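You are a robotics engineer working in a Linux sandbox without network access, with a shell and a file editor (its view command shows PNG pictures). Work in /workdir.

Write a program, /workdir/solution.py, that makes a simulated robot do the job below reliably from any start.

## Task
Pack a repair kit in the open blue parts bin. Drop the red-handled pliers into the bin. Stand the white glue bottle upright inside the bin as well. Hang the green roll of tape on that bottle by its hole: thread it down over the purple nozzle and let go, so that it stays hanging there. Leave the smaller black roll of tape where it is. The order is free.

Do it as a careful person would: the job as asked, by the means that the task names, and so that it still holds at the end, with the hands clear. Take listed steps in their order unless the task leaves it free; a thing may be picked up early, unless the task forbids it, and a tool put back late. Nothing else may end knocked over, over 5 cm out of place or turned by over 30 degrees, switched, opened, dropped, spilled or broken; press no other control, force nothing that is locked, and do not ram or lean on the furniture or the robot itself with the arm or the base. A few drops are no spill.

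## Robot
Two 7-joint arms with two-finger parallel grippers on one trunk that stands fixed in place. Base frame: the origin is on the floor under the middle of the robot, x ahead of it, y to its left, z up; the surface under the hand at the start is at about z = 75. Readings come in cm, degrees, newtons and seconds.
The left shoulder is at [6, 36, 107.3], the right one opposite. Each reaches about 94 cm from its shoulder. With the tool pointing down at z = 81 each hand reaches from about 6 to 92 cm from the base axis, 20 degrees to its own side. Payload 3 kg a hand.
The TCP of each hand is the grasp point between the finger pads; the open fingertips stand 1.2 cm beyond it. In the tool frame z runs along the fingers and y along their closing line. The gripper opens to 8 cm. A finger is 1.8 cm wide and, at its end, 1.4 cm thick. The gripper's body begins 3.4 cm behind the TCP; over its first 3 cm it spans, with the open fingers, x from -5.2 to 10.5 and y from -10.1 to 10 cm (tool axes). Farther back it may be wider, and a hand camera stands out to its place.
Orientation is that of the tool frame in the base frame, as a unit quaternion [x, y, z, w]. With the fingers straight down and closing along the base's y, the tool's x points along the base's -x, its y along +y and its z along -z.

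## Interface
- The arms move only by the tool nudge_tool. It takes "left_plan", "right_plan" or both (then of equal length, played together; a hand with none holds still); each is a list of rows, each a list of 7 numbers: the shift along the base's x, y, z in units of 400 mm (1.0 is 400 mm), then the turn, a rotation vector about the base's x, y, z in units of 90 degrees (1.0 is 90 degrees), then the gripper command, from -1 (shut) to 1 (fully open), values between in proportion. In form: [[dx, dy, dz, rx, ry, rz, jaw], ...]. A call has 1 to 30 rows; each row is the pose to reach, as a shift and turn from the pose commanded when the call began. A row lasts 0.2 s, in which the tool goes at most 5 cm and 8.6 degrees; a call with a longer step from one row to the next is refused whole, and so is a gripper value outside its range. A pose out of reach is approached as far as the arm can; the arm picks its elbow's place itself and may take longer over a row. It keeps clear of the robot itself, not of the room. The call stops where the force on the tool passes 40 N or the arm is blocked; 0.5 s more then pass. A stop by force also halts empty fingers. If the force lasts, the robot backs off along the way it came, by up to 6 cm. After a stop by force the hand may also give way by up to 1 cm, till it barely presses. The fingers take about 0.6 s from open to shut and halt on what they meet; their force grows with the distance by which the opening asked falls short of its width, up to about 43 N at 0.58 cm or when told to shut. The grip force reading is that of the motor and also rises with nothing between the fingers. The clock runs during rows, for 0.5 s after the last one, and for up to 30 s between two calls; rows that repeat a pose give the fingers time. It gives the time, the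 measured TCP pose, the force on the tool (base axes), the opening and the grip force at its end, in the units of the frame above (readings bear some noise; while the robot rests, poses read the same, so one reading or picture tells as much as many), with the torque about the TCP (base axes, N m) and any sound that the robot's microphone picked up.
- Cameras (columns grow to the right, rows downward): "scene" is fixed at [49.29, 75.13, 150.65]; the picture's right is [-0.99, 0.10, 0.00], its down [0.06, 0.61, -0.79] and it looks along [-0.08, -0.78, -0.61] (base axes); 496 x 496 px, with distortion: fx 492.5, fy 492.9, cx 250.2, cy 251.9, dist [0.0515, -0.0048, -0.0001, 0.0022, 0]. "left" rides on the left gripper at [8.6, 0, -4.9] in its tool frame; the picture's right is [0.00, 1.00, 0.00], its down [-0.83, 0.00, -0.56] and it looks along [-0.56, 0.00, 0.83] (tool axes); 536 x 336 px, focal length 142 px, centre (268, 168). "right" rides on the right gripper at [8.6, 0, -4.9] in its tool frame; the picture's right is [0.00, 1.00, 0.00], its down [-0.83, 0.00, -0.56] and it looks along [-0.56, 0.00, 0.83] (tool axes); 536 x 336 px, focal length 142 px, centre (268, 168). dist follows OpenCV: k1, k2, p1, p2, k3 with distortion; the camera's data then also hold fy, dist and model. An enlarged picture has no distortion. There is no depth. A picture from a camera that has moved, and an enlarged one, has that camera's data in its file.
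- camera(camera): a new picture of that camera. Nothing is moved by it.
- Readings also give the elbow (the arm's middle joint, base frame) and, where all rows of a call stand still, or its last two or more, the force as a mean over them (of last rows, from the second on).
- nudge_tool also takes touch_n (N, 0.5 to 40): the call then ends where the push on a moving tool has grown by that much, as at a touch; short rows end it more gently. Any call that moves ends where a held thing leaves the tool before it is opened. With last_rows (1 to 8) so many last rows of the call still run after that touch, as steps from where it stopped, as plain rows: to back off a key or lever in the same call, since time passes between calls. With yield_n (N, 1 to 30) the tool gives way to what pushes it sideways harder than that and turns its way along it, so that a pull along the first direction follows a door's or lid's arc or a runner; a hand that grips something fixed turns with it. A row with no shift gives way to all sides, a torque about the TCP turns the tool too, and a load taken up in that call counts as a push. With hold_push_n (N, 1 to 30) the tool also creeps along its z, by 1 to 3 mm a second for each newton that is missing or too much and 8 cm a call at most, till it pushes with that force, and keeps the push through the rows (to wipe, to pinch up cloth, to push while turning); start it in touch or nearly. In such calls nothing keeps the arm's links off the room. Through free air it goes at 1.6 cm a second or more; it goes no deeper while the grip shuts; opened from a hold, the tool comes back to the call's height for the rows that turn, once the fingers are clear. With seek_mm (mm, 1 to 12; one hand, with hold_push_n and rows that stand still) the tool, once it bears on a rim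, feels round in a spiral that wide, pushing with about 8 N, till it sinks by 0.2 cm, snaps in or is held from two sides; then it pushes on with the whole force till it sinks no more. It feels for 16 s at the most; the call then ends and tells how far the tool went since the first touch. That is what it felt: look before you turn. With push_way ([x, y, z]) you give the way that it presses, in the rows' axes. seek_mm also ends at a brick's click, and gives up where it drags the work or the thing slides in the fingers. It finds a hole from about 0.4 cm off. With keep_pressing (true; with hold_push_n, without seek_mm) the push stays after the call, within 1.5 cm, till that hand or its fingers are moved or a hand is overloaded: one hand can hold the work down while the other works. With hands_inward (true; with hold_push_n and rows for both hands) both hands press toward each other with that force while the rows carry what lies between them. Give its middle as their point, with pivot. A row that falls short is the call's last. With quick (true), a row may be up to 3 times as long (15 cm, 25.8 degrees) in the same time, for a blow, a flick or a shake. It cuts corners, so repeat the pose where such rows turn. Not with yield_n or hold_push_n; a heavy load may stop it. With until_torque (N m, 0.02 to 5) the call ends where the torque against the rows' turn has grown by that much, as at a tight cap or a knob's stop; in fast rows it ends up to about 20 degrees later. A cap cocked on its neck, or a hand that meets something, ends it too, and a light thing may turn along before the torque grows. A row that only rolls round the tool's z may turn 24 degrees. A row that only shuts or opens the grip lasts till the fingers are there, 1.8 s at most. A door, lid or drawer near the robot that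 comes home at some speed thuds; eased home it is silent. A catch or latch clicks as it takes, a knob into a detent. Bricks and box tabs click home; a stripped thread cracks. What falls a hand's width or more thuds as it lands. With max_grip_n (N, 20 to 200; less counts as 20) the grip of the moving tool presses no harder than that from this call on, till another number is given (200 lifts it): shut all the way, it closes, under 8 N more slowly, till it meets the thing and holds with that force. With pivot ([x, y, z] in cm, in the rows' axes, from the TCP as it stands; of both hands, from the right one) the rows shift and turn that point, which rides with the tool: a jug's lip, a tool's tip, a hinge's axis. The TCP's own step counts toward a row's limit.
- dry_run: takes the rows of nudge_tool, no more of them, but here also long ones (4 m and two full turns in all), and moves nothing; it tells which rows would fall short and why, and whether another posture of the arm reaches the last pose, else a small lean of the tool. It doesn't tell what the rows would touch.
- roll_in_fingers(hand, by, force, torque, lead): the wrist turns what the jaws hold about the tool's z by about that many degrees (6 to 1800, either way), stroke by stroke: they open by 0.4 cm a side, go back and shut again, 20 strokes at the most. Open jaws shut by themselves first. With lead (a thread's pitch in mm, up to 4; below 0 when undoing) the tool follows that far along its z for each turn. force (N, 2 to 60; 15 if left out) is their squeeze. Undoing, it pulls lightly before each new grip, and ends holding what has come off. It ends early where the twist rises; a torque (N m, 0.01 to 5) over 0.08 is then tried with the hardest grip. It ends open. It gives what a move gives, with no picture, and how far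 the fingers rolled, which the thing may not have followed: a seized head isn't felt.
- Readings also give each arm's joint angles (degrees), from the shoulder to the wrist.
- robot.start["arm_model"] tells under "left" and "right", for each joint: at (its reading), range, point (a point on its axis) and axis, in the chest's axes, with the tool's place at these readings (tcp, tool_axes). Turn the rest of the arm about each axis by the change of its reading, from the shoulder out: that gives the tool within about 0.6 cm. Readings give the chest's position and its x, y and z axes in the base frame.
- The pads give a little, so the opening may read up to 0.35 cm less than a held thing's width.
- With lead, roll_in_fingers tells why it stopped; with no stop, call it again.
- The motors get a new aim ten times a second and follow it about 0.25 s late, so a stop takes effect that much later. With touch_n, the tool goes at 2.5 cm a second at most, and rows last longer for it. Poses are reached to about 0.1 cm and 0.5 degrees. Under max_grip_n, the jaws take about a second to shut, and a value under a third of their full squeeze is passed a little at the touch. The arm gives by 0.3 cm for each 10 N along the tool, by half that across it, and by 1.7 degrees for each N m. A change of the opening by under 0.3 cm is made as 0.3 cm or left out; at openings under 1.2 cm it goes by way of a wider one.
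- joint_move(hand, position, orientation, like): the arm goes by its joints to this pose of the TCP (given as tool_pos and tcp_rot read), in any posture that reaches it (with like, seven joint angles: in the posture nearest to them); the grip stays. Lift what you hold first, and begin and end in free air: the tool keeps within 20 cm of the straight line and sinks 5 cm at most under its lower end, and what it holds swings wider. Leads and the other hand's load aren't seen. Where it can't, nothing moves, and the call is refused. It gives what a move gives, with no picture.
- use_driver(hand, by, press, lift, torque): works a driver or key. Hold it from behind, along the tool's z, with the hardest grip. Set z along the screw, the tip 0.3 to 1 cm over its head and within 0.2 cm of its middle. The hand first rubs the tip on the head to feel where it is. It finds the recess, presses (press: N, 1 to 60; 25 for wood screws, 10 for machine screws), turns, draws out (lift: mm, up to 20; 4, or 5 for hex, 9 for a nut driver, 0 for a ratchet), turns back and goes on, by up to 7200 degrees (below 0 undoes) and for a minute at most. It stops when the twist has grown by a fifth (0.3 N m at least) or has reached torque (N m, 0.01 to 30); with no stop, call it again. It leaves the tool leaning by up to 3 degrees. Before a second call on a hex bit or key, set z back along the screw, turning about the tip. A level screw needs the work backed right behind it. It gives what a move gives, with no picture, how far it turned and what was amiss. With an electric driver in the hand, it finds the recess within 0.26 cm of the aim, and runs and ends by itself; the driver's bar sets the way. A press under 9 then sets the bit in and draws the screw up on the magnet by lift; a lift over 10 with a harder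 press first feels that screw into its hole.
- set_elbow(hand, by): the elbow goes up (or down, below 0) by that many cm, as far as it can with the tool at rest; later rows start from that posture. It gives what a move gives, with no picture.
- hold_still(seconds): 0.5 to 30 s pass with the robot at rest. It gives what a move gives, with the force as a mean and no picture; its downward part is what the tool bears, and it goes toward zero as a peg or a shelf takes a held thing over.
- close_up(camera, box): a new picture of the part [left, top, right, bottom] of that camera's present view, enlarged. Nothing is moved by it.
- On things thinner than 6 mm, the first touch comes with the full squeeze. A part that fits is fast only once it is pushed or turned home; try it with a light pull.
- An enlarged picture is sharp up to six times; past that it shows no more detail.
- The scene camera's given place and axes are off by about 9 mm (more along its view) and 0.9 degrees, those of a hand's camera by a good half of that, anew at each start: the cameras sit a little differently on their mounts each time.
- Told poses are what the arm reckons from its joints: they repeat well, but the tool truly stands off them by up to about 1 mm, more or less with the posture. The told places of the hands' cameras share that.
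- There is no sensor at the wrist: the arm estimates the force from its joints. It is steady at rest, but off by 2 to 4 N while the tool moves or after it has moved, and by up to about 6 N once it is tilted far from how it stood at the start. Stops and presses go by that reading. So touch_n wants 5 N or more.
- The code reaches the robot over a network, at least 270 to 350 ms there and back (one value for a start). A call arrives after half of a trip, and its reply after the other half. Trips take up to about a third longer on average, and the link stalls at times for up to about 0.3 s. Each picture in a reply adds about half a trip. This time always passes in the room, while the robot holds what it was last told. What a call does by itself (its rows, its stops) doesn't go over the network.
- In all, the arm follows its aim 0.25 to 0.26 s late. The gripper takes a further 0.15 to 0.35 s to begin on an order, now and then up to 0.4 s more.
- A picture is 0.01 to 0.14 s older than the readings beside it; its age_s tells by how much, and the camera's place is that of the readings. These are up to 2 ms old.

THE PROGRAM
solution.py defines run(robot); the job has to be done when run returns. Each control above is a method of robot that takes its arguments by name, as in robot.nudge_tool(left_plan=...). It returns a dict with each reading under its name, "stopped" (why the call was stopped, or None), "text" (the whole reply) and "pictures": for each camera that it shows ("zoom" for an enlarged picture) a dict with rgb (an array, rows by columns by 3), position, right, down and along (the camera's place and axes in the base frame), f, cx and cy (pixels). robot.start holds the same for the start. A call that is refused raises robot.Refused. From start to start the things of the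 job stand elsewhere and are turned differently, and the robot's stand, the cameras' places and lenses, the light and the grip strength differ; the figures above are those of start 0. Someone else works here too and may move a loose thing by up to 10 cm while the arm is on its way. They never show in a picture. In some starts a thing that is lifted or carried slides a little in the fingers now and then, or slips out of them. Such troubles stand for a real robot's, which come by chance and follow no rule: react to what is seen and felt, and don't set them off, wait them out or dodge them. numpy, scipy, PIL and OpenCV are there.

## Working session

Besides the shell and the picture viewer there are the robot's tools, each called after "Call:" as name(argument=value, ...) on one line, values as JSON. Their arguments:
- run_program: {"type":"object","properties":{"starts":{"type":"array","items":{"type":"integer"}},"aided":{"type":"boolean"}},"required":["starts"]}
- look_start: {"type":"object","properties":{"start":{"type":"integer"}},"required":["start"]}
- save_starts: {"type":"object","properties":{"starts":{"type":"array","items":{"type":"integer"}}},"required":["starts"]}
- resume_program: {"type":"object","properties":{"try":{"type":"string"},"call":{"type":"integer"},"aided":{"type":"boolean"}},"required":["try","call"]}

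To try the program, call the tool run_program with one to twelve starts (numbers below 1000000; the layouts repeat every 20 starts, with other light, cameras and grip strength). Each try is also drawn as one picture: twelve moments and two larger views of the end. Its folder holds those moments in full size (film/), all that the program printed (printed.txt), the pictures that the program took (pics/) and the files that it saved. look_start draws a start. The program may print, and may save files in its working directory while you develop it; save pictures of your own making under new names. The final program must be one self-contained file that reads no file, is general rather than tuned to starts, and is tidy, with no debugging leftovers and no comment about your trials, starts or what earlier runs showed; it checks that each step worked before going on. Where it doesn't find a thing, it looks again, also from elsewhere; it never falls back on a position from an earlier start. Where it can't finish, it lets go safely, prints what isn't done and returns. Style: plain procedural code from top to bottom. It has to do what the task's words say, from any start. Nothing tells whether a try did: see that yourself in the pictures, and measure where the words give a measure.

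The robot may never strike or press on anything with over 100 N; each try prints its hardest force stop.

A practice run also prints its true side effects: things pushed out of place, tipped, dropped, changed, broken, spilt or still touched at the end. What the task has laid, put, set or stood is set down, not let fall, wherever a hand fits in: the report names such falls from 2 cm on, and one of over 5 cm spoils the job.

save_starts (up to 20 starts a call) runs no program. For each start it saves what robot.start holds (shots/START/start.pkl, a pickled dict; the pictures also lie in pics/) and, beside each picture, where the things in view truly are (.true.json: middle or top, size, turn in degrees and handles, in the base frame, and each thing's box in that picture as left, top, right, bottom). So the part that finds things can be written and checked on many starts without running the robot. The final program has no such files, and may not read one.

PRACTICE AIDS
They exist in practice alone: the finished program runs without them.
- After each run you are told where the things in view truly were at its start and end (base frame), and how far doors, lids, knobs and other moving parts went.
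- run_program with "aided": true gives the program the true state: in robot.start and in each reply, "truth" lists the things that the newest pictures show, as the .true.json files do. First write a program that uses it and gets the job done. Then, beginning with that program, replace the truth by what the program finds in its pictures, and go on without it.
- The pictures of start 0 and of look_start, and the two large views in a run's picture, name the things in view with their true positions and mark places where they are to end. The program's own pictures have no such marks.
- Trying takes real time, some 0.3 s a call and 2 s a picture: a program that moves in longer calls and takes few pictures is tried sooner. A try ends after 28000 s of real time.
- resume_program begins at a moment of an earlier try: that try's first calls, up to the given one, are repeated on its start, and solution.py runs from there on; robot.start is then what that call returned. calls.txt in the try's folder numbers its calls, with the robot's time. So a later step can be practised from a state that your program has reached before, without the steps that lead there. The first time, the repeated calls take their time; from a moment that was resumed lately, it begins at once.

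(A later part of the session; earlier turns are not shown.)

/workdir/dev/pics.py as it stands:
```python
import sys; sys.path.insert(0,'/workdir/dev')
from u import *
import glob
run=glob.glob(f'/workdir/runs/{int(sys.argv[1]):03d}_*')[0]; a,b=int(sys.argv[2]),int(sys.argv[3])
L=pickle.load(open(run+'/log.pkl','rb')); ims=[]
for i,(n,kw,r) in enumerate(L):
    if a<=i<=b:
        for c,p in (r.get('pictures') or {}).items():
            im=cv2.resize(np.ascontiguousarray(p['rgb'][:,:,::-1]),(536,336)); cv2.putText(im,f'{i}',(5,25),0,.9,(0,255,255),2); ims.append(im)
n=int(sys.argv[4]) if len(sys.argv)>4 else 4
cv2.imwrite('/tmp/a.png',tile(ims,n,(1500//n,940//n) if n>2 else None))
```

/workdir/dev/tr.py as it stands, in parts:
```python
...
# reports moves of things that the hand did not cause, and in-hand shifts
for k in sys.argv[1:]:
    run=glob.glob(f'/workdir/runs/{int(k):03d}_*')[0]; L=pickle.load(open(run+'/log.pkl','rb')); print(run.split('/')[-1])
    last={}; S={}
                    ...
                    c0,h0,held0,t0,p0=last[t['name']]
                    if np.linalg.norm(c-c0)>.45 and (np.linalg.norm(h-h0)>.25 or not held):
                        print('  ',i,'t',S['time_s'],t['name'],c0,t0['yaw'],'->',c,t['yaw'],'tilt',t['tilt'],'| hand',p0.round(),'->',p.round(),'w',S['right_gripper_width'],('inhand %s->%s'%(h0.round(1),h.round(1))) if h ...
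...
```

Call:
run_program(starts=[0,1,2,3,4,5,6,7,8,9], aided=true)

```text
start 0: the program ran to its end; ended at 143 s after 99 calls; force stops 0; side effects: none; picture: runs/005_start0/film.png
truly, at the start (base frame, cm): pliers middle [79.9, -31.6, 75.6], turned -90.0 degrees; parts bin top [41.7, 14.8, 75.4], turned 174.0 degrees; glue bottle middle [53.0, -16.9, 83.7], turned -92.0 degrees; insulating tape middle [38.4, -25.8, 75.9], turned -34.0 degrees; steering wheel middle [69.6, -32.5, 90.2], turned to -0.0 degrees (shut 0.0, open 35.0); throttle trigger middle [66.9, -30.6, 87.1], turned to 0.0 degrees (shut 0.0, open 22.0); transmitter middle [65.5, -33.0, 84.6], turned -121.0 degrees; parts bin middle [41.7, 14.8, 81.2], turned 174.0 degrees; insulating tape roll middle [40.5, -33.0, 77.1], turned -90.0 degrees; bind loop middle [62.6, -16.2, 78.3]; steering servo middle [60.3, -20.5, 75.7], turned -68.0 degrees; servo lead middle [62.7, -18.4, 76.1]
truly, at the end (base frame, cm): pliers middle [41.1, 18.5, 76.0], turned 26.0 degrees; parts bin top [41.7, 14.8, 75.4], turned 173.0 degrees; glue bottle middle [41.0, 7.5, 84.1], turned -6.0 degrees; insulating tape middle [41.0, 7.6, 88.4], turned -64.0 degrees; parts bin middle [41.7, 14.8, 81.2], turned 173.0 degrees; pliers handle middle [44.8, 18.5, 76.0], turned to -0.0 degrees (shut 0.0, open 19.0); green label pack middle [58.5, 13.0, 75.8], turned -90.0 degrees; green pack lead middle [58.4, 22.5, 75.3]; gold label pack middle [64.0, 13.0, 75.8], turned -90.0 degrees; green pack plug middle [58.8, 28.0, 75.3], turned 4.0 degrees; gold pack lead middle [63.9, 22.5, 75.3]; bind loop middle [62.6, -16.2, 78.3]; bind plug middle [60.8, -16.3, 76.7], turned -78.0 degrees; receiver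 middle [59.1, -16.7, 75.7], turned -78.0 degrees; gold pack plug middle [64.3, 28.0, 75.3], turned 4.0 degrees; throttle lead middle [64.7, -15.5, 77.5]
truly, parts that move: steering wheel turns from 0 (shut) to 35 (open) degrees: -0 at the start, -0 to -0 on the way, -0 at the end; throttle trigger turns from 0 (shut) to 22 (open) degrees: 0 at the start, 0 to 0 on the way, 0 at the end; card flap turns from -15 (shut) to 120 (open) degrees: -0 at the start, -0 to -0 on the way, -0 at the end; top amber parts case right latch turns from 0 (shut) to 90 (open) degrees: -0 at the start, -0 to -0 on the way, -0 at the end; middle amber parts case right latch turns from 0 (shut) to 90 (open) degrees: -0 at the start, -0 to -0 on the way, -0 at the end; bottom amber parts case right latch turns from 0 (shut) to 90 (open) degrees: -0 at the start, -0 to -0 on the way, -0 at the end; upper clear parts case right latch turns from 0 (shut) to 90 (open) degrees: -0 at the start, -0 to -0 on the way, -0 at the end; top amber parts case lid turns from 0 (shut) to 115 (open) degrees: -0 at the start, -0 to -0 on the way, -0 at the end
jaws 0 0.87 42.8 [1.6, -1.1, 0.6]
jaws 0 2.89 42.9 [0.6, -1.4, 1.2]
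jaws 0 6.12 43.5 [0.6, -0.7, 0.1]

start 1: the program ran to its end; ended at 133 s after 99 calls; force stops 1, the hardest at 46 N; side effects: none; picture: runs/005_start1/film.png
truly, at the start (base frame, cm): pliers middle [79.9, -21.6, 75.6], turned -90.0 degrees; parts bin top [36.7, 8.6, 75.4], turned -136.0 degrees; glue bottle middle [43.4, -11.2, 83.7], turned -155.0 degrees; insulating tape middle [34.2, -29.2, 75.9], turned 67.0 degrees; steering wheel middle [69.6, -22.5, 90.2], turned to -0.0 degrees (shut 0.0, open 35.0); transmitter middle [65.5, -23.1, 84.6], turned -121.0 degrees; parts bin middle [36.7, 8.6, 81.2], turned -136.0 degrees; top amber parts case right latch middle [82.5, -55.3, 91.1], turned to -0.0 degrees (shut 0.0, open 90.0)
truly, at the end (base frame, cm): pliers middle [33.4, 10.6, 76.0], turned 76.0 degrees; parts bin top [36.7, 8.6, 75.4], turned -135.0 degrees; glue bottle middle [41.7, 3.4, 84.1], turned -136.0 degrees; insulating tape middle [34.2, -29.2, 75.9], turned 67.0 degrees; parts bin middle [36.7, 8.6, 81.2], turned -135.0 degrees; pliers handle middle [35.9, 13.5, 76.0], turned to -0.0 degrees (shut 0.0, open 19.0); bind loop middle [62.6, -6.2, 78.3]; receiver middle [59.1, -6.7, 75.7], turned -78.0 degrees; throttle lead middle [64.7, -5.5, 77.5]; steering servo middle [60.3, -10.6, 75.7], turned -68.0 degrees; servo lead middle [62.7, -8.4, 76.1]; green label pack middle [58.5, 23.0, 75.8], turned -90.0 degrees; speed controller middle [67.5, -0.4, 75.6], turned -93.0 degrees; switch box middle [65.8, -6.9, 75.4], turned -74.0 degrees; switch lead middle [67.2, -4.4, 75.5]; throttle trigger middle [66.9, -20.7, 87.1], turned to 0.0 degrees (shut 0.0, open 22.0)
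truly, parts that move: steering wheel turns from 0 (shut) to 35 (open) degrees: -0 at the start, -0 to -0 on the way, -0 at the end; top amber parts case right latch turns from 0 (shut) to 90 (open) degrees: -0 at the start, -0 to -0 on the way, -0 at the end; middle amber parts case right latch turns from 0 (shut) to 90 (open) degrees: -0 at the start, -0 to -0 on the way, -0 at the end; card flap turns from -15 (shut) to 120 (open) degrees: -0 at the start, -0 to -0 on the way, -0 at the end; top amber parts case lid turns from 0 (shut) to 115 (open) degrees: -0 at the start, -0 to -0 on the way, -0 at the end; upper clear parts case left latch turns from 0 (shut) to 90 (open) degrees: -0 at the start, -0 to -0 on the way, -0 at the end; pliers handle turns from 0 (shut) to 19 (open) degrees: -0 at the start, -0 to -0 on the way, -0 at the end; lower clear parts case left latch turns from 0 (shut) to 90 (open) degrees: -0 at the start, -0 to -0 on the way, -0 at the end
jaws 0 0.9 27.5 [-0.8, -0.1, 0.9]
jaws 0 2.9 27.1 [1.0, 1.3, 1.5]
go [ 34.2 -29.2  80.   90.    0.    0. ] err [-0.1   0.01  1.39 -0.16  0.08  0.24] w 8.01 0.0 F [-1.1, 3.0, 0.8] t 107.3
go [ 34.2 -29.2  76.8  90.    0.    0. ] err [-0.09 -0.03  4.59 -0.16  0.08  0.24] w 8.01 0.0 F [-0.9, 2.6, 1.0] t 108.8
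jaws 0 0.0 20.4 [-0.3, 3.0, 0.9]
go [ 34.2 -29.2  82.   90.    0.    0. ] err [ 0.   -0.02  0.01  0.16 -0.    0.16] w 0.0 20.9 F [-0.2, 2.3, -0.2] t 112.9
go [ 34.2 -29.2 101.   90.    0.    0. ] err [ 0.01  0.06  0.03  0.16  0.24 -0.08] w 0.0 21.0 F [-0.5, 2.4, 1.1] t 115.8
go [ 41.7   3.4 101.   60.    0.    0. ] err [ 0.05 -0.02 -0.03  0.   -0.27  0.24] w 0.0 20.5 F [-0.6, 1.7, 0.5] t 120.1
go [41.7  3.4 96.  60.   0.   0. ] err [-0.04 -0.04  0.01  0.    0.06 -0.1 ] w 0.0 20.8 F [-1.3, 1.5, 1.2] t 122.5
go [41.7  3.4 92.5 60.   0.   0. ] err [ 0.15  0.25  1.69  0.    0.54 -0.48] w 0.0 21.0 F [-2.7, -3.3, 38.2] t 125.3
      # call 93 stopped stopped in row 2 (right hand): the force on the tool passed its limit at 46 N (the reading []
go [41.7  3.4 90.  60.   0.   0. ] err [ 0.22  0.36  4.21  0.    0.64 -0.42] w 0.15 0.0 F [0.8, 1.5, 1.8] t 126.9

start 2: the program ran to its end; ended at 134 s after 99 calls; force stops 0; side effects: parts bin was pushed out of place; picture: runs/005_start2/film.png
truly, at the start (base frame, cm): pliers middle [79.9, -26.6, 75.6], turned -90.0 degrees; parts bin top [40.4, 8.6, 75.4], turned 68.0 degrees; glue bottle middle [44.5, -20.4, 83.7], turned 162.0 degrees; insulating tape middle [30.8, -35.0, 75.9], turned -57.0 degrees; steering wheel middle [69.6, -27.5, 90.2], turned to -0.0 degrees (shut 0.0, open 35.0); transmitter middle [65.5, -28.0, 84.6], turned -121.0 degrees; insulating tape roll middle [40.5, -55.5, 77.1], turned -90.0 degrees; fresh cell middle [60.0, -59.1, 75.9], turned -90.0 degrees; steering servo middle [60.3, -15.5, 75.7], turned -68.0 degrees; top amber parts case right latch middle [82.5, -60.3, 91.1], turned to -0.0 degrees (shut 0.0, open 90.0); fresh cell middle [60.0, -61.0, 75.9], turned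 -90.0 degrees; card flap middle [76.9, -48.3, 76.8], turned to -0.0 degrees (shut -15.0, open 120.0); cell tray middle [60.0, -62.0, 75.9], turned -90.0 degrees; servo lead middle [62.7, -13.4, 76.1]; green label pack middle [58.5, 18.0, 75.8], turned -90.0 degrees; fresh cell middle [60.0, -62.9, 75.9], turned -90.0 degrees
truly, at the end (base frame, cm): pliers middle [78.8, -33.0, 75.6], turned -127.0 degrees; parts bin top [41.2, 15.1, 75.4], turned 92.0 degrees; glue bottle middle [47.1, 2.7, 83.7], turned -111.0 degrees; insulating tape middle [30.8, -35.0, 75.9], turned -57.0 degrees; parts bin middle [41.2, 15.1, 81.2], turned 92.0 degrees; bind loop middle [62.6, -11.2, 78.3]; green label pack middle [58.5, 18.0, 75.8], turned -90.0 degrees; receiver middle [59.1, -11.7, 75.7], turned -78.0 degrees; throttle lead middle [64.7, -10.5, 77.5]; servo lead middle [62.7, -13.4, 76.1]; speed controller middle [67.5, -5.4, 75.6], turned -93.0 degrees; steering servo middle [60.3, -15.5, 75.7], turned -68.0 degrees; red motor wire middle [69.1, -5.9, 76.5]; gold label pack middle [64.0, 18.0, 75.8], turned -90.0 degrees; controller power lead middle [69.5, -7.0, 76.2]; switch box middle [65.8, -11.9, 75.4], turned -74.0 degrees
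truly, parts that move: steering wheel turns from 0 (shut) to 35 (open) degrees: -0 at the start, -0 to -0 on the way, -0 at the end; top amber parts case right latch turns from 0 (shut) to 90 (open) degrees: -0 at the start, -0 to -0 on the way, -0 at the end; card flap turns from -15 (shut) to 120 (open) degrees: -0 at the start, -0 to -0 on the way, -0 at the end; throttle trigger turns from 0 (shut) to 22 (open) degrees: 0 at the start, 0 to 0 on the way, 0 at the end; middle amber parts case right latch turns from 0 (shut) to 90 (open) degrees: -0 at the start, -0 to -0 on the way, -0 at the end; top amber parts case lid turns from 0 (shut) to 115 (open) degrees: -0 at the start, -0 to -0 on the way, -0 at the end; bottom amber parts case right latch turns from 0 (shut) to 90 (open) degrees: -0 at the start, -0 to -0 on the way, -0 at the end; upper clear parts case left latch turns from 0 (shut) to 90 (open) degrees: -0 at the start, -0 to -0 on the way, -0 at the end
.2]
go [ 75.4 -37.7  80.  -62.   23.   12.2] err [ 0.03  0.09 -0.17  0.07  0.39  0.2 ] w 0.0 22.2 F [0.0, 1.1, 1.8] t 40.5
go [ 75.4 -43.7  90.  -62.   10.6   5.6] err [-0.03 -0.05 -0.01 -0.2  -0.01 -0.09] w 0.0 22.0 F [2.0, 2.5, -1.1] t 43.0
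go [ 71.4 -44.7 103.  -62.    0.    0. ] err [-0.01  0.03 -0.07 -0.1  -0.14  0.22] w 0.0 21.6 F [0.2, -0.1, 1.4] t 45.6
go [ 36.3   6.2 102.  126.   -0.   -0. ] err [ 0.02 -0.08  0.04 -0.1  -0.1  -0.2 ] w 0.0 22.7 F [1.8, 1.1, 1.8] t 55.0
go [ 38.3  12.2  92.  126.   -4.   -2.9] err [ 0.01  0.04  0.   -0.05  0.33  0.2 ] w 0.0 21.7 F [1.0, 2.1, 1.8] t 57.3
go [ 38.3  12.2  85.8 126.   -4.   -2.9] err [-0.03 -0.   -0.07  0.05  0.02 -0.16] w 0.0 21.4 F [0.4, -0.7, 1.9] t 61.0
jaws 0 2.89 31.1 [-0.3, 0.5, 2.7]
      # call 55 stopped stopped in row 3 (right hand): the held thing left the tool; the commanded pose is now the []
go [47.2  5.9 92.  87.   0.   0. ] err [ 0.17  0.16  0.85  0.57  0.49 -0.01] w 1.05 31.1 F [1.2, -0.7, 13.4] t 91.3
      # call 63 stopped stopped in row 2 (right hand): the force on the tool changed by as much as was asked; the  []
go [47.2  5.9 89.9 87.   0.   0. ] err [0.17 0.16 2.97 0.57 0.49 0.15] w 1.05 31.2 F [1.4, 0.5, 0.3] t 93.0
go [ 30.8 -35.   86.   90.    0.    0. ] err [ 1.800e-01  2.000e-02  5.520e+00 -2.907e+01 -1.500e-01  7.100e-01] w 8.0 0.1 F [-0.2, 1.9, -0.8] t 106.9
go [ 30.8 -35.   80.   90.    0.    0. ] err [  0.29   0.08  10.92 -27.48  -0.16   0.71] w 8.0 0.1 F [0.4, -1.1, 0.7] t 108.8
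go [ 30.8 -35.   76.8  90.    0.    0. ] err [ 5.300e-01  2.000e-02  1.284e+01 -2.500e+01 -4.000e-02  9.200e-01] w 8.0 0.1 F [1.0, 1.4, 1.1] t 110.6
jaws 0 0.0 24.5 [1.1, 1.4, 1.1]
go [ 30.8 -35.   82.   90.    0.    0. ] err [  0.59   0.05   6.72 -21.86  -0.1    1.18] w 0.0 24.1 F [1.3, 2.3, 1.1] t 115.0
go [ 30.8 -35.  101.   90.    0.    0. ] err [-0.05 -0.04 -0.02  0.   -0.08 -0.24] w 0.0 24.5 F [1.2, 1.7, -0.6] t 117.2
go [ 47.1   2.7 101.   60.    0.    0. ] err [0.03 0.05 0.02 0.1  0.   0.  ] w 0.0 24.2 F [2.1, -0.4, -1.4] t 121.6
go [47.1  2.7 96.  60.   0.   0. ] err [ 0.02 -0.01 -0.02 -0.25  0.16 -0.04] w 0.0 24.7 F [1.2, 1.8, -0.9] t 123.8
go [47.1  2.7 92.5 60.   0.   0. ] err [ 0.03 -0.03  1.2   0.26  0.27 -0.24] w 0.0 24.0 F [-3.1, -0.4, 27.3] t 126.5
      # call 93 stopped stopped in row 2 (right hand): the force on the tool changed by as much as was asked; the  []
go [47.1  2.7 90.  60.   0.   0. ] err [ 0.11  0.05  3.72  0.26  0.39 -0.44] w 0.0 23.9 F [0.5, 1.8, 1.9] t 128.2

start 3: the program ran to its end; ended at 132 s after 99 calls; force stops 0; side effects: none; picture: runs/005_start3/film.png
truly, at the start (base frame, cm): pliers middle [79.9, -26.6, 75.6], turned -90.0 degrees; parts bin top [40.0, 31.5, 75.4], turned 15.0 degrees; glue bottle middle [52.6, -5.9, 83.7], turned -170.0 degrees; insulating tape middle [51.0, -15.3, 75.9], turned 20.0 degrees; throttle trigger middle [66.9, -25.6, 87.1], turned to 0.0 degrees (shut 0.0, open 22.0); transmitter middle [65.5, -28.0, 84.6], turned -121.0 degrees; insulating tape roll middle [40.5, -30.0, 77.1], turned -90.0 degrees; steering servo middle [60.3, -15.5, 75.7], turned -68.0 degrees; green pack lead middle [58.4, 27.5, 75.3]; green pack plug middle [58.8, 33.0, 75.3], turned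 4.0 degrees; charger start key middle [76.9, 37.3, 80.0], slid to -0.0 (shut 0.0, open 0.2); gold pack lead middle [63.9, 27.5, 75.3]; gold pack plug middle [64.3, 33.0, 75.3], turned 4.0 degrees; charge current dial middle [76.9, 41.8, 80.6], turned to -0.0 degrees (shut -60.0, open 60.0); receiver middle [59.1, -11.7, 75.7], turned -78.0 degrees; green label pack middle [58.5, 18.0, 75.8], turned -90.0 degrees
truly, at the end (base frame, cm): pliers middle [38.5, 34.5, 76.0], turned 40.0 degrees; parts bin top [40.0, 31.5, 75.4], turned 15.0 degrees; glue bottle middle [41.8, 24.5, 84.1], turned -165.0 degrees; insulating tape middle [41.8, 24.5, 88.4], turned -10.0 degrees; parts bin middle [40.0, 31.5, 81.2], turned 15.0 degrees; pliers handle middle [42.1, 35.4, 76.0], turned to -0.0 degrees (shut 0.0, open 19.0); green pack lead middle [58.4, 27.5, 75.3]; green label pack middle [58.5, 18.0, 75.8], turned -90.0 degrees; green pack plug middle [58.8, 33.0, 75.3], turned 4.0 degrees; gold pack lead middle [63.9, 27.5, 75.3]; gold label pack middle [64.0, 18.0, 75.8], turned -90.0 degrees; gold pack plug middle [64.3, 33.0, 75.3], turned 4.0 degrees; load test key middle [75.7, 22.5, 77.8], slid to -0.0 (shut 0.0, open 0.2); pack checker middle [78.0, 22.5, 76.5], turned -90.0 degrees
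truly, parts that move: throttle trigger turns from 0 (shut) to 22 (open) degrees: 0 at the start, 0 to 0 on the way, 0 at the end; charger start key slides from 0 (shut) to 2 (open) mm: -0 at the start, -0 to -0 on the way, -0 at the end; charge current dial turns from -60 (shut) to 60 (open) degrees: -0 at the start, -0 to -0 on the way, -0 at the end; top amber parts case right latch turns from 0 (shut) to 90 (open) degrees: -0 at the start, -0 to -0 on the way, -0 at the end; card flap turns from -15 (shut) to 120 (open) degrees: -0 at the start, -0 to -0 on the way, -0 at the end; middle amber parts case right latch turns from 0 (shut) to 90 (open) degrees: -0 at the start, -0 to -0 on the way, -0 at the end; steering wheel turns from 0 (shut) to 35 (open) degrees: -0 at the start, -0 to -0 on the way, -0 at the end; top amber parts case lid turns from 0 (shut) to 115 (open) degrees: -0 at the start, -0 to -0 on the way, -0 at the end
jaws 0 0.92 25.8 [0.0, -0.7, 0.8]
go [41.6 35.3 92.  73.  -4.8  1.5] err [-0.28 -0.93  1.34 -0.02  0.55 -0.17] w 0.92 25.9 F [1.6, 1.1, -1.3] t 55.4
go [41.6 35.3 85.8 73.  -4.8  1.5] err [-0.26 -0.75  5.01 -0.02  0.39 -0.15] w 0.92 25.9 F [1.1, 0.1, 1.2] t 57.9
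      # call 39 stopped None ['heard: thud']
jaws 0 2.89 26.3 [0.9, -0.8, 0.6]
jaws 0 6.02 26.3 [1.4, -0.2, -1.0]

start 4: the program ran to its end; ended at 134 s after 99 calls; force stops 0; side effects: none; picture: runs/005_start4/film.png
truly, at the start (base frame, cm): pliers middle [79.9, -21.6, 75.6], turned -90.0 degrees; parts bin top [41.4, 21.1, 75.4], turned 48.0 degrees; glue bottle middle [43.9, -3.4, 83.7], turned 9.0 degrees; insulating tape middle [32.0, -13.8, 75.9], turned -148.0 degrees; steering wheel middle [69.6, -22.5, 90.2], turned to -0.0 degrees (shut 0.0, open 35.0); throttle trigger middle [66.9, -20.7, 87.1], turned to 0.0 degrees (shut 0.0, open 22.0); transmitter middle [65.5, -23.1, 84.6], turned -121.0 degrees; bind loop middle [62.6, -6.2, 78.3]; steering servo middle [60.3, -10.6, 75.7], turned -68.0 degrees; bind plug middle [60.8, -6.4, 76.7], turned -78.0 degrees; servo lead middle [62.7, -8.4, 76.1]; throttle lead middle [64.7, -5.5, 77.5]; insulating tape roll middle [40.5, -29.5, 77.1], turned -90.0 degrees; receiver middle [59.1, -6.7, 75.7], turned -78.0 degrees; switch box middle [65.8, -6.9, 75.4], turned -74.0 degrees; spare bind plug middle [69.9, -10.5, 75.1], turned 158.0 degrees
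truly, at the end (base frame, cm): pliers middle [37.9, 22.9, 76.0], turned 82.0 degrees; parts bin top [41.4, 21.1, 75.4], turned 48.0 degrees; glue bottle middle [46.8, 16.3, 84.1], turned 49.0 degrees; insulating tape middle [46.8, 16.2, 88.4], turned -179.0 degrees; parts bin middle [41.4, 21.1, 81.2], turned 48.0 degrees; pliers handle middle [40.0, 26.0, 76.0], turned to -0.0 degrees (shut 0.0, open 19.0); green label pack middle [58.5, 23.0, 75.8], turned -90.0 degrees; gold label pack middle [64.0, 23.0, 75.8], turned -90.0 degrees; green pack lead middle [58.5, 32.5, 75.3]; gold pack lead middle [64.0, 32.5, 75.3]; bind loop middle [62.6, -6.2, 78.3]; bind plug middle [60.8, -6.4, 76.7], turned -78.0 degrees; throttle lead middle [64.7, -5.5, 77.5]; receiver middle [59.1, -6.7, 75.7], turned -78.0 degrees; speed controller middle [67.5, -0.4, 75.6], turned -93.0 degrees; red motor wire middle [69.1, -1.0, 76.5]
truly, parts that move: steering wheel turns from 0 (shut) to 35 (open) degrees: -0 at the start, -0 to -0 on the way, -0 at the end; throttle trigger turns from 0 (shut) to 22 (open) degrees: 0 at the start, 0 to 0 on the way, 0 at the end; top amber parts case right latch turns from 0 (shut) to 90 (open) degrees: -0 at the start, -0 to -0 on the way, -0 at the end; middle amber parts case right latch turns from 0 (shut) to 90 (open) degrees: -0 at the start, -0 to -0 on the way, -0 at the end; top amber parts case lid turns from 0 (shut) to 115 (open) degrees: -0 at the start, -0 to -0 on the way, -0 at the end; upper clear parts case left latch turns from 0 (shut) to 90 (open) degrees: -0 at the start, -0 to -0 on the way, -0 at the end; pliers handle turns from 0 (shut) to 19 (open) degrees: -0 at the start, -0 to -0 on the way, -0 at the end; lower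 clear parts case left latch turns from 0 (shut) to 90 (open) degrees: -0 at the start, -0 to -0 on the way, -0 at the end
jaws 0 0.89 40.9 [1.1, 1.0, 0.5]
jaws 0 2.88 40.8 [0.4, 0.6, 0.0]
jaws 0 6.12 40.9 [-0.4, 0.7, 0.4]

start 5: the program ran to its end; ended at 141 s after 100 calls; force stops 0; side effects: none; picture: runs/005_start5/film.png
truly, at the start (base frame, cm): pliers middle [74.9, -26.6, 75.6], turned -90.0 degrees; parts bin top [38.7, 19.9, 75.4], turned -89.0 degrees; glue bottle middle [47.1, -30.3, 83.7], turned -109.0 degrees; insulating tape middle [47.1, -41.3, 75.9], turned 52.0 degrees; steering rate knob middle [57.8, -30.7, 91.9], turned to -0.0 degrees (shut -120.0, open 120.0); brake knob middle [56.6, -32.6, 90.9], turned to -0.0 degrees (shut -120.0, open 120.0); steering trim knob middle [58.9, -28.8, 92.9], turned to -0.0 degrees (shut -120.0, open 120.0); throttle trim knob middle [60.6, -29.7, 92.9], turned to -0.0 degrees (shut -120.0, open 120.0); steering wheel middle [64.6, -27.5, 90.2], turned to -0.0 degrees (shut 0.0, open 35.0); transmitter middle [60.5, -28.0, 84.6], turned -121.0 degrees; 34 mm spur gear middle [92.0, 10.2, 97.7], turned -89.0 degrees; micro servo middle [92.1, 15.9, 97.9], turned -91.0 degrees; micro servo middle [92.2, 9.9, 93.7], turned -86.0 degrees; left cabinet top row third drawer middle [95.8, 10.0, 98.5], slid to 0.0 (shut 0.0, open 10.5); 36 mm spur gear middle [92.1, 4.2, 93.5], turned -89.0 degrees; left cabinet top row second drawer middle [95.7, 16.0, 98.5], slid to 0.0 (shut 0.0, open 10.5)
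truly, at the end (base frame, cm): pliers middle [42.6, 20.5, 76.0], turned -60.0 degrees; parts bin top [38.7, 19.9, 75.4], turned -89.0 degrees; glue bottle middle [31.4, 19.8, 84.1], turned -90.0 degrees; insulating tape middle [31.4, 19.9, 88.4], turned 15.0 degrees; parts bin middle [38.7, 19.9, 81.2], turned -89.0 degrees; pliers handle middle [42.8, 16.7, 76.0], turned to -0.0 degrees (shut 0.0, open 19.0); green label pack middle [53.5, 18.0, 75.8], turned -90.0 degrees; green pack lead middle [53.4, 27.5, 75.3]; gold label pack middle [59.0, 18.0, 75.8], turned -90.0 degrees; gold pack lead middle [58.9, 27.5, 75.3]
truly, parts that move: steering rate knob turns from -120 (shut) to 120 (open) degrees: -0 at the start, -0 to -0 on the way, -0 at the end; brake knob turns from -120 (shut) to 120 (open) degrees: -0 at the start, -0 to -0 on the way, -0 at the end; steering trim knob turns from -120 (shut) to 120 (open) degrees: -0 at the start, -0 to -0 on the way, -0 at the end; throttle trim knob turns from -120 (shut) to 120 (open) degrees: -0 at the start, -0 to -0 on the way, -0 at the end; steering wheel turns from 0 (shut) to 35 (open) degrees: -0 at the start, -0 to -0 on the way, -0 at the end; left cabinet top row third drawer slides from 0 (shut) to 105 (open) mm: 0 at the start, 0 to 0 on the way, 0 at the end; left cabinet top row second drawer slides from 0 (shut) to 105 (open) mm: 0 at the start, 0 to 0 on the way, 0 at the end; top amber parts case right latch turns from 0 (shut) to 90 (open) degrees: -0 at the start, -0 to -0 on the way, -0 at the end
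jaws 0 0.9 33.1 [-2.5, -1.5, -0.9]
      # call 36 stopped stopped in row 3 (right hand): the held thing left the tool; the commanded pose is now the ['heard: thud']
go [ 42.   17.5  85.8 -31.    2.6   4.3] err [-0.    0.05  4.    0.12 -0.35  0.33] w 0.0 25.8 F [-1.7, -0.3, 0.8] t 56.8
jaws 0 2.9 32.7 [-0.8, -1.1, 1.0]
jaws 0 6.07 33.1 [-2.7, -0.7, -0.9]

start 6: the program ran to its end; ended at 133 s after 98 calls; force stops 0; side effects: none; picture: runs/005_start6/film.png
truly, at the start (base frame, cm): pliers middle [74.9, -21.6, 75.6], turned -90.0 degrees; parts bin top [36.9, 5.6, 75.4], turned 173.0 degrees; glue bottle middle [45.9, -18.9, 83.7], turned 123.0 degrees; insulating tape middle [41.1, -33.1, 75.9], turned 33.0 degrees; brake knob middle [56.6, -27.6, 90.9], turned to -0.0 degrees (shut -120.0, open 120.0); steering wheel middle [64.6, -22.5, 90.2], turned to -0.0 degrees (shut 0.0, open 35.0); transmitter middle [60.5, -23.0, 84.6], turned -121.0 degrees; throttle trigger middle [61.9, -20.6, 87.1], turned to 0.0 degrees (shut 0.0, open 22.0); parts bin middle [36.9, 5.6, 81.2], turned 173.0 degrees; bind loop middle [57.6, -6.2, 78.3]; throttle lead middle [59.7, -5.5, 77.5]; red motor wire middle [64.1, -0.9, 76.5]; green label pack middle [53.5, 23.0, 75.8], turned -90.0 degrees; bind plug middle [55.8, -6.3, 76.7], turned -78.0 degrees; speed controller middle [62.5, -0.4, 75.6], turned -93.0 degrees; gold label pack middle [59.0, 23.0, 75.8], turned -90.0 degrees
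truly, at the end (base frame, cm): pliers middle [36.6, 9.7, 76.0], turned 27.0 degrees; parts bin top [36.9, 5.6, 75.4], turned 173.0 degrees; glue bottle middle [35.9, -1.7, 84.1], turned 173.0 degrees; insulating tape middle [36.1, -1.6, 88.4], turned 3.0 degrees; parts bin middle [36.9, 5.6, 81.2], turned 173.0 degrees; pliers handle middle [40.4, 9.7, 76.0], turned to -0.0 degrees (shut 0.0, open 19.0); bind loop middle [57.6, -6.2, 78.3]; bind plug middle [55.8, -6.3, 76.7], turned -78.0 degrees; receiver middle [54.1, -6.7, 75.7], turned -78.0 degrees; steering servo middle [55.3, -10.5, 75.7], turned -68.0 degrees; throttle lead middle [59.7, -5.5, 77.5]; brake knob middle [56.6, -27.6, 90.9], turned to -0.0 degrees (shut -120.0, open 120.0); servo lead middle [57.7, -8.4, 76.1]; throttle trigger middle [61.9, -20.6, 87.1], turned to 0.0 degrees (shut 0.0, open 22.0); transmitter middle [60.5, -23.0, 84.6], turned -121.0 degrees; switch box middle [60.8, -6.9, 75.4], turned -74.0 degrees
truly, parts that move: brake knob turns from -120 (shut) to 120 (open) degrees: -0 at the start, -0 to -0 on the way, -0 at the end; steering wheel turns from 0 (shut) to 35 (open) degrees: -0 at the start, -0 to -0 on the way, -0 at the end; throttle trigger turns from 0 (shut) to 22 (open) degrees: 0 at the start, 0 to 0 on the way, 0 at the end; top amber parts case right latch turns from 0 (shut) to 90 (open) degrees: -0 at the start, -0 to -0 on the way, -0 at the end; middle amber parts case right latch turns from 0 (shut) to 90 (open) degrees: -0 at the start, -0 to -0 on the way, -0 at the end; top amber parts case lid turns from 0 (shut) to 115 (open) degrees: -0 at the start, -0 to -0 on the way, -0 at the end; upper clear parts case left latch turns from 0 (shut) to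 90 (open) degrees: -0 at the start, -0 to -0 on the way, -0 at the end; right cabinet top row last drawer slides from 0 (shut) to 105 (open) mm: 0 at the start, 0 to 0 on the way, 0 at the end
jaws 0 0.92 25.4 [1.1, 0.6, 0.7]
jaws 0 2.9 24.4 [-0.8, 0.3, 1.4]
      # call 62 stopped stopped in row 5 (right hand): the force on the tool changed by as much as was asked; the  []
jaws 0 6.13 25.0 [0.2, -0.8, -0.4]

start 7: the program ran to its end; ended at 145 s after 99 calls; force stops 0; side effects: none; picture: runs/005_start7/film.png
truly, at the start (base frame, cm): pliers middle [79.9, -31.6, 75.6], turned -90.0 degrees; parts bin top [41.8, 15.2, 75.4], turned 139.0 degrees; glue bottle middle [52.7, -31.5, 83.7], turned -65.0 degrees; insulating tape middle [49.7, -42.8, 75.9], turned 125.0 degrees; steering wheel middle [69.6, -32.5, 90.2], turned to -0.0 degrees (shut 0.0, open 35.0); transmitter middle [65.5, -33.0, 84.6], turned -121.0 degrees; parts bin middle [41.8, 15.2, 81.2], turned 139.0 degrees; insulating tape roll middle [40.5, -47.5, 77.1], turned -90.0 degrees; green label pack middle [58.5, 13.0, 75.8], turned -90.0 degrees; steering servo middle [60.3, -20.5, 75.7], turned -68.0 degrees; servo lead middle [62.7, -18.4, 76.1]; receiver middle [59.1, -16.7, 75.7], turned -78.0 degrees; gold label pack middle [64.0, 13.0, 75.8], turned -90.0 degrees; throttle lead middle [64.7, -15.5, 77.5]; green pack lead middle [58.4, 22.5, 75.3]; speed controller middle [67.5, -10.4, 75.6], turned -93.0 degrees
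truly, at the end (base frame, cm): pliers middle [43.6, 18.7, 76.0], turned -10.0 degrees; parts bin top [41.8, 15.2, 75.4], turned 139.0 degrees; glue bottle middle [37.0, 9.7, 84.1], turned -42.0 degrees; insulating tape middle [37.0, 9.7, 88.4], turned 97.0 degrees; parts bin middle [41.8, 15.2, 81.2], turned 139.0 degrees; pliers handle middle [46.7, 16.4, 76.0], turned to -0.0 degrees (shut 0.0, open 19.0); green label pack middle [58.5, 13.0, 75.8], turned -90.0 degrees; green pack lead middle [58.4, 22.5, 75.3]; gold label pack middle [64.0, 13.0, 75.8], turned -90.0 degrees; green pack plug middle [58.8, 28.0, 75.3], turned 4.0 degrees; gold pack lead middle [63.9, 22.5, 75.3]; gold pack plug middle [64.3, 28.0, 75.3], turned 4.0 degrees; bind plug middle [60.8, -16.3, 76.7], turned -78.0 degrees; bind loop middle [62.6, -16.2, 78.3]; receiver middle [59.1, -16.7, 75.7], turned -78.0 degrees
truly, parts that move: steering wheel turns from 0 (shut) to 35 (open) degrees: -0 at the start, -0 to -0 on the way, -0 at the end; throttle trigger turns from 0 (shut) to 22 (open) degrees: 0 at the start, 0 to 0 on the way, 0 at the end; card flap turns from -15 (shut) to 120 (open) degrees: -0 at the start, -0 to -0 on the way, -0 at the end; top amber parts case right latch turns from 0 (shut) to 90 (open) degrees: -0 at the start, -0 to -0 on the way, -0 at the end; middle amber parts case right latch turns from 0 (shut) to 90 (open) degrees: -0 at the start, -0 to -0 on the way, -0 at the end; bottom amber parts case right latch turns from 0 (shut) to 90 (open) degrees: -0 at the start, -0 to -0 on the way, -0 at the end; upper clear parts case right latch turns from 0 (shut) to 90 (open) degrees: -0 at the start, -0 to -0 on the way, -0 at the end; top amber parts case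 lid turns from 0 (shut) to 115 (open) degrees: -0 at the start, -0 to -0 on the way, -0 at the end
jaws 0 0.93 20.3 [-1.0, -0.3, 2.4]
jaws 0 2.9 20.2 [1.3, 1.6, 0.9]
jaws 0 6.12 20.1 [1.1, 0.6, 0.2]

start 8: the program ran to its end; ended at 133 s after 99 calls; force stops 0; side effects: none; picture: runs/005_start8/film.png
truly, at the start (base frame, cm): pliers middle [84.9, -21.6, 75.6], turned -90.0 degrees; parts bin top [43.5, 13.5, 75.4], turned -25.0 degrees; glue bottle middle [42.3, -8.6, 83.7], turned 179.0 degrees; insulating tape middle [50.9, -20.6, 75.9], turned 18.0 degrees; steering wheel middle [74.6, -22.5, 90.2], turned to -0.0 degrees (shut 0.0, open 35.0); transmitter middle [70.5, -23.0, 84.6], turned -121.0 degrees; parts bin middle [43.5, 13.5, 81.2], turned -25.0 degrees; green label pack middle [63.5, 23.0, 75.8], turned -90.0 degrees; bind loop middle [67.6, -6.2, 78.3]; gold label pack middle [69.0, 23.0, 75.8], turned -90.0 degrees; throttle lead middle [69.7, -5.5, 77.5]; insulating tape roll middle [39.0, -34.0, 77.1], turned -90.0 degrees; receiver middle [64.1, -6.7, 75.7], turned -78.0 degrees; speed controller middle [72.5, -0.4, 75.6], turned -93.0 degrees; red motor wire middle [74.1, -0.9, 76.5]; controller power lead middle [74.5, -2.0, 76.2]
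truly, at the end (base frame, cm): pliers middle [86.3, -28.2, 75.6], turned -143.0 degrees; parts bin top [43.5, 13.5, 75.4], turned -25.0 degrees; glue bottle middle [40.4, 7.0, 84.1], turned 155.0 degrees; insulating tape middle [40.4, 7.0, 88.4], turned -12.0 degrees; parts bin middle [43.5, 13.5, 81.2], turned -25.0 degrees; bind loop middle [67.6, -6.2, 78.3]; green label pack middle [63.5, 23.0, 75.8], turned -90.0 degrees; receiver middle [64.1, -6.7, 75.7], turned -78.0 degrees; throttle lead middle [69.7, -5.5, 77.5]; steering servo middle [65.3, -10.5, 75.7], turned -68.0 degrees; servo lead middle [67.7, -8.4, 76.1]; gold label pack middle [69.0, 23.0, 75.8], turned -90.0 degrees; speed controller middle [72.5, -0.4, 75.6], turned -93.0 degrees; switch box middle [70.8, -6.9, 75.4], turned -74.0 degrees; red motor wire middle [74.1, -0.9, 76.5]; green pack lead middle [63.4, 32.5, 75.3]
truly, parts that move: steering wheel turns from 0 (shut) to 35 (open) degrees: -0 at the start, -0 to -0 on the way, -0 at the end; top amber parts case right latch turns from 0 (shut) to 90 (open) degrees: -0 at the start, -0 to -0 on the way, -0 at the end; card flap turns from -15 (shut) to 120 (open) degrees: -0 at the start, -0 to -0 on the way, -0 at the end; middle amber parts case right latch turns from 0 (shut) to 90 (open) degrees: -0 at the start, -0 to -0 on the way, -0 at the end; pliers handle turns from 0 (shut) to 19 (open) degrees: -0 at the start, -0 to -0 on the way, -0 at the end; upper clear parts case left latch turns from 0 (shut) to 90 (open) degrees: -0 at the start, -0 to -0 on the way, -0 at the end; lower clear parts case left latch turns from 0 (shut) to 90 (open) degrees: -0 at the start, -0 to -0 on the way, -0 at the end; throttle trim knob turns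 from -120 (shut) to 120 (open) degrees: -0 at the start, -0 to -0 on the way, -0 at the end
go [ 82.5 -26.2  80.  -62.   23.   12.2] err [-0.08 -0.8   1.31 -0.31 -1.66 -1.07] w 2.59 0.2 F [-0.4, -0.8, -0.4] t 34.3
go [ 83.9 -31.8  76.6 -62.   23.   12.2] err [-1.58  4.11  4.19  0.11 -1.6  -1.06] w 2.59 0.1 F [1.0, -0.9, 1.2] t 36.2
jaws 0 0.0 33.1 [0.6, -1.9, 1.4]
go [ 83.9 -32.8  80.  -62.   23.   12.2] err [-1.64  4.57  0.75 -0.11 -1.29 -0.85] w 0.0 33.1 F [0.9, -0.8, 1.6] t 40.5
go [ 83.9 -38.8  90.  -62.   10.6   5.6] err [ 0.05 -0.07  0.06 -0.01  0.1   0.13] w 0.0 33.4 F [0.2, -0.3, 0.2] t 43.5
go [ 79.9 -39.8 103.  -62.    0.    0. ] err [-0.02  0.   -0.17 -0.1  -0.26  0.02] w 0.0 33.2 F [1.1, 0.0, -1.9] t 46.3
go [ 45.2   9.4 102.   33.   -0.    0. ] err [-0.01  0.12 -0.03 -0.23 -0.28  0.16] w 0.0 33.3 F [0.0, -1.0, -0.3] t 53.3
go [47.2 15.4 92.  33.  -2.7  4.2] err [ 0.07 -0.03 -0.02 -0.08  0.23  0.21] w 0.0 33.0 F [0.3, -0.2, -1.3] t 55.7
go [47.2 15.4 85.8 33.  -2.7  4.2] err [-0.02 -0.02  0.   -0.08  0.03 -0.33] w 0.0 33.1 F [0.7, -0.1, -0.8] t 59.7
jaws 0 2.92 43.2 [0.1, 0.8, -0.3]
jaws 0 5.98 42.5 [1.1, 1.1, -0.3]

start 9: the program ran to its end; ended at 138 s after 99 calls; force stops 0; side effects: none; picture: runs/005_start9/film.png
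truly, at the start (base frame, cm): pliers middle [79.9, -31.6, 75.6], turned -90.0 degrees; parts bin top [40.9, 13.7, 75.4], turned 22.0 degrees; glue bottle middle [42.8, -15.6, 83.7], turned 21.0 degrees; insulating tape middle [33.6, -35.6, 75.9], turned 109.0 degrees; parts bin middle [40.9, 13.7, 81.2], turned 22.0 degrees; green label pack middle [58.5, 13.0, 75.8], turned -90.0 degrees; gold label pack middle [64.0, 13.0, 75.8], turned -90.0 degrees; green pack lead middle [58.5, 22.5, 75.3]; steering wheel middle [69.6, -32.5, 90.2], turned to -0.0 degrees (shut 0.0, open 35.0); throttle trigger middle [66.9, -30.7, 87.1], turned to 0.0 degrees (shut 0.0, open 22.0); transmitter middle [65.5, -33.1, 84.6], turned -121.0 degrees; receiver middle [59.1, -16.7, 75.7], turned -78.0 degrees; throttle lead middle [64.7, -15.5, 77.5]; gold pack lead middle [64.0, 22.5, 75.3]; green pack plug middle [58.8, 28.0, 75.3], turned 4.0 degrees
truly, at the end (base frame, cm): pliers middle [38.6, 16.5, 76.0], turned 55.0 degrees; parts bin top [40.9, 13.7, 75.4], turned 22.0 degrees; glue bottle middle [43.6, 6.9, 84.1], turned 22.0 degrees; insulating tape middle [43.5, 6.9, 88.4], turned 78.0 degrees; parts bin middle [40.9, 13.7, 81.2], turned 22.0 degrees; pliers handle middle [41.9, 18.3, 76.0], turned to -0.0 degrees (shut 0.0, open 19.0); green label pack middle [58.5, 13.0, 75.8], turned -90.0 degrees; gold label pack middle [64.0, 13.0, 75.8], turned -90.0 degrees; green pack lead middle [58.5, 22.5, 75.3]; gold pack lead middle [64.0, 22.5, 75.3]; green pack plug middle [58.8, 28.0, 75.3], turned 4.0 degrees; bind loop middle [62.6, -16.2, 78.3]; bind plug middle [60.8, -16.4, 76.7], turned -78.0 degrees; receiver middle [59.1, -16.7, 75.7], turned -78.0 degrees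; throttle lead middle [64.7, -15.5, 77.5]; speed controller middle [67.5, -10.4, 75.6], turned -93.0 degrees
truly, parts that move: steering wheel turns from 0 (shut) to 35 (open) degrees: -0 at the start, -0 to -0 on the way, -0 at the end; throttle trigger turns from 0 (shut) to 22 (open) degrees: 0 at the start, 0 to 0 on the way, 0 at the end; card flap turns from -15 (shut) to 120 (open) degrees: -0 at the start, -0 to -0 on the way, -0 at the end; top amber parts case right latch turns from 0 (shut) to 90 (open) degrees: -0 at the start, -0 to -0 on the way, -0 at the end; middle amber parts case right latch turns from 0 (shut) to 90 (open) degrees: -0 at the start, -0 to -0 on the way, -0 at the end; bottom amber parts case right latch turns from 0 (shut) to 90 (open) degrees: -0 at the start, -0 to -0 on the way, -0 at the end; upper clear parts case right latch turns from 0 (shut) to 90 (open) degrees: -0 at the start, -0 to -0 on the way, -0 at the end; right cabinet top row last drawer slides from 0 (shut) to 105 (open) mm: 0 at the start, 0 to 0 on the way, 0 at the end
jaws 0 0.9 36.6 [0.5, 0.0, -0.1]
jaws 0 2.9 36.4 [0.2, -0.5, -0.6]
      # call 63 stopped stopped in row 5 (right hand): the force on the tool changed by as much as was asked; the  []
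jaws 0 5.99 36.1 [0.0, 0.9, 0.1]
```

```bash
cd /workdir; sed -i "s|^for k in sys.argv\[1:\]:|for run in sum([sorted(glob.glob(f'/workdir/runs/{k}*')) for k in sys.argv[1:]],[]):|; s|run=glob.glob(f'/workdir/runs/{int(k):03d}_\*')\[0\]; ||" dev/tr.py; sed -i "s|if np.linalg.norm(c-c0)>.45 and (np.linalg.norm(h-h0)>.25 or not held):|if np.linalg.norm(c-c0)>.45 and (np.linalg.norm(h-h0)>.3 or not held) and not (held0 and not held and c[2]<89) and not (held and not held0 and np.linalg.norm(h)<8):|" dev/tr.py; sed -i "s|{int(sys.argv\[1\]):03d}_\*|{sys.argv[1]}|" dev/pics.py; python3 dev/tr.py 005 | cut -c1-220; python3 - <<'E'
import pickle
for s,idx in ((1,(74,76,78)),(2,(55,71,74)),(3,(34,36))):
    L=pickle.load(open(f'/workdir/runs/005_start{s}/log.pkl','rb'))
    for i in range(min(idx)-1,max(idx)+1):
        r=L[i][2]
        if 'right_tool_pos' in r: print(s,i,r['right_tool_pos'],r['right_joint angles'],r['right_elbow'],[l for l in r['text'].split('\n') if not l.startswith(('time','left','right_','chest'))])
E
```

```text
005_start0
005_start1
     93 stops so far: 1, the hardest at 46 N
     95 stops so far: 1, the hardest at 46 N
     97 stops so far: 1, the hardest at 46 N
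005_start2
   20 t 33.0 pliers [ 79.9 -26.6  75.6] -90.0 -> [ 78.3 -31.2  75.6] -114.0 tilt 0 | hand [ 78. -37.  90.] -> [ 77. -31.  80.] w 2.61 
   22 t 36.7 pliers [ 78.3 -31.2  75.6] -114.0 -> [ 77.7 -33.7  75.6] -128.0 tilt 0 | hand [ 77. -31.  80.] -> [ 76. -35.  78.] w 2.65 
   59 t 88.6 glue bottle [ 44.7 -20.5  95.1] 161.0 -> [47.2  2.7 95.8] -113.0 tilt 26 | hand [ 44. -20. 104.] -> [ 47.   6. 104.] w 1.05 inhand [-0.2 -0.   8.8]->[ 3.2 -0.2  8.2]
   59 t 88.6 parts bin [40.4  8.6 81.2] 68.0 -> [40.8 11.3 81.2] 78.0 tilt 0 | hand [ 44. -20. 103.] -> [ 47.   6. 104.] w 1.05 
   61 t 91.3 glue bottle [47.2  2.7 95.8] -113.0 -> [47.2  4.5 84.1] -110.0 tilt 13 | hand [ 47.   6. 104.] -> [47.  6. 93.] w 1.05 inhand [ 3.2 -0.2  8.2]->[1.6 0.1 8.7]
   61 t 91.3 parts bin [40.8 11.3 81.2] 78.0 -> [41.2 15.1 81.2] 91.0 tilt 0 | hand [ 47.   6. 104.] -> [47.  6. 93.] w 1.05 
005_start3
     39 heard: thud
005_start4
   35 t 56.0 pliers [ 35.9  16.9 100.1] 77.0 -> [37.9 22.5 89.9] 78.0 tilt 19 | hand [ 39.  19. 102.] -> [41. 25. 92.] w 0.85 inhand [1.5 3.3 1.9]->[1.6 3.3 2.2]
005_start5
   30 t 46.5 pliers [ 74.6 -33.9  88.5] -89.0 -> [ 70.8 -35.4 100.1] -92.0 tilt 28 | hand [ 72. -37.  90.] -> [ 68. -38. 103.] w 0.84 inhand [1.5 3.4 1.8]->[1.4 3.4 2.9]
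     36 heard: thud
   36 t 56.8 pliers [42.4 21.1 89.1] -60.0 -> [42.6 20.5 76. ] -60.0 tilt 0 | hand [42. 17. 92.] -> [42. 18. 90.] w 0.0 
005_start6
005_start7
005_start8
   20 t 34.3 pliers [ 84.9 -21.6  75.6] -90.0 -> [ 86.2 -27.8  75.6] -140.0 tilt 0 | hand [ 83. -32.  90.] -> [ 82. -27.  81.] w 2.59 
005_start9
1 75 [34.1, -29.19, 81.39] [84.7, -5.7, -82.1, 173.0, -34.5, 9.8, -53.0] [13.99, -38.78, 138.9] ["right hand out of reach, approached as far as the arm can: row 4 (row 4: the arm would meet the robot's body; short by 1.4 cm and 0.0 degrees)", "right joints allow a turn about the tool's z of: [180.0, 0.0]"]
1 77 [34.11, -29.23, 81.39] [84.5, -5.7, -82.0, 173.0, -34.6, 9.8, -53.0] [13.9, -38.8, 138.88] ['right hand out of reach, approached as far as the arm can: row 1 (row 1: joint 4 at its end (1 is at the shoulder); short by 1.2 cm and 0.0 degrees)', "right joints allow a turn about the tool's z of: [180.0, 0.0]"]
2 55 [44.44, -20.48, 92.84] [42.5, -9.1, -21.3, 152.4, -5.0, 36.4, 25.4] [9.91, -36.51, 139.71] ["right joints allow a turn about the tool's z of: [90.0, -270.0]", 'stopped in row 3 (right hand): the held thing left the tool; the commanded pose is now the measured one']
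2 57 [44.5, -20.42, 103.95] [40.2, -21.8, -17.5, 145.4, -7.9, 55.9, 28.3] [4.2, -40.7, 139.61] ["right joints allow a turn about the tool's z of: [100.0, -280.0]"]
2 59 [47.16, 5.86, 104.02] [54.5, 8.3, -9.5, 112.8, 1.9, 58.7, -42.3] [14.4, -26.49, 137.39] ["right joints allow a turn about the tool's z of: [160.0, -160.0]"]
2 61 [47.34, 6.03, 92.85] [56.6, 17.5, -11.6, 118.2, 5.5, 44.4, -45.9] [16.79, -22.51, 134.99] ["right joints allow a turn about the tool's z of: [200.0, -170.0]"]
2 63 [47.34, 6.03, 92.87] [56.4, 17.5, -11.4, 118.2, 5.4, 44.5, -45.9] [16.91, -22.62, 134.99] ["right joints allow a turn about the tool's z of: [190.0, -170.0]", "stopped in row 2 (right hand): the force on the tool changed by as much as was asked; the commanded pose now lies on the row's line, as far along as the tool got"]
2 65 [47.23, 5.95, 92.87] [56.5, 17.6, -11.5, 117.8, 5.0, 45.6, -45.4] [16.91, -22.49, 134.99] ["right joints allow a turn about the tool's z of: [190.0, -170.0]"]
2 66 [47.23, 5.82, 102.99] [56.2, 9.1, -11.2, 113.3, 2.1, 57.9, -43.1] [14.6, -26.1, 137.18] ["right joints allow a turn about the tool's z of: [160.0, -170.0]"]
2 69 [30.91, -34.94, 103.06] [19.2, -60.2, -17.0, 170.5, -16.0, 69.3, 16.4] [-15.41, -46.0, 129.79] ["right joints allow a turn about the tool's z of: [170.0, -260.0]"]
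2 72 [30.98, -34.98, 91.52] [-54.7, -98.7, 78.4, 173.6, 78.8, 100.3, -109.4] [-5.59, -5.59, 104.1] ['right hand out of reach, approached as far as the arm can: row 10 (row 10: joint 2, 4 at its end (1 is at the shoulder); short by 0.7 cm and 3.0 degrees)', "right joints allow a turn about the tool's z of: [220.0, -100.0]"]
3 33 [39.51, 29.34, 102.0] [65.9, 37.3, -4.5, 71.9, 3.0, 71.0, -11.7] [17.1, -12.78, 127.5] ["right joints allow a turn about the tool's z of: [140.0, -210.0]"]
3 35 [41.28, 34.4, 93.34] [64.6, 69.7, -3.6, 26.4, 2.6, 88.4, -10.0] [20.42, -6.91, 110.5] ['right hand out of reach, approached as far as the arm can: row 5 (row 5: the arm is stretched; short by 1.7 cm and 1.0 degrees)', "right joints allow a turn about the tool's z of: [130.0, -200.0]"]
```

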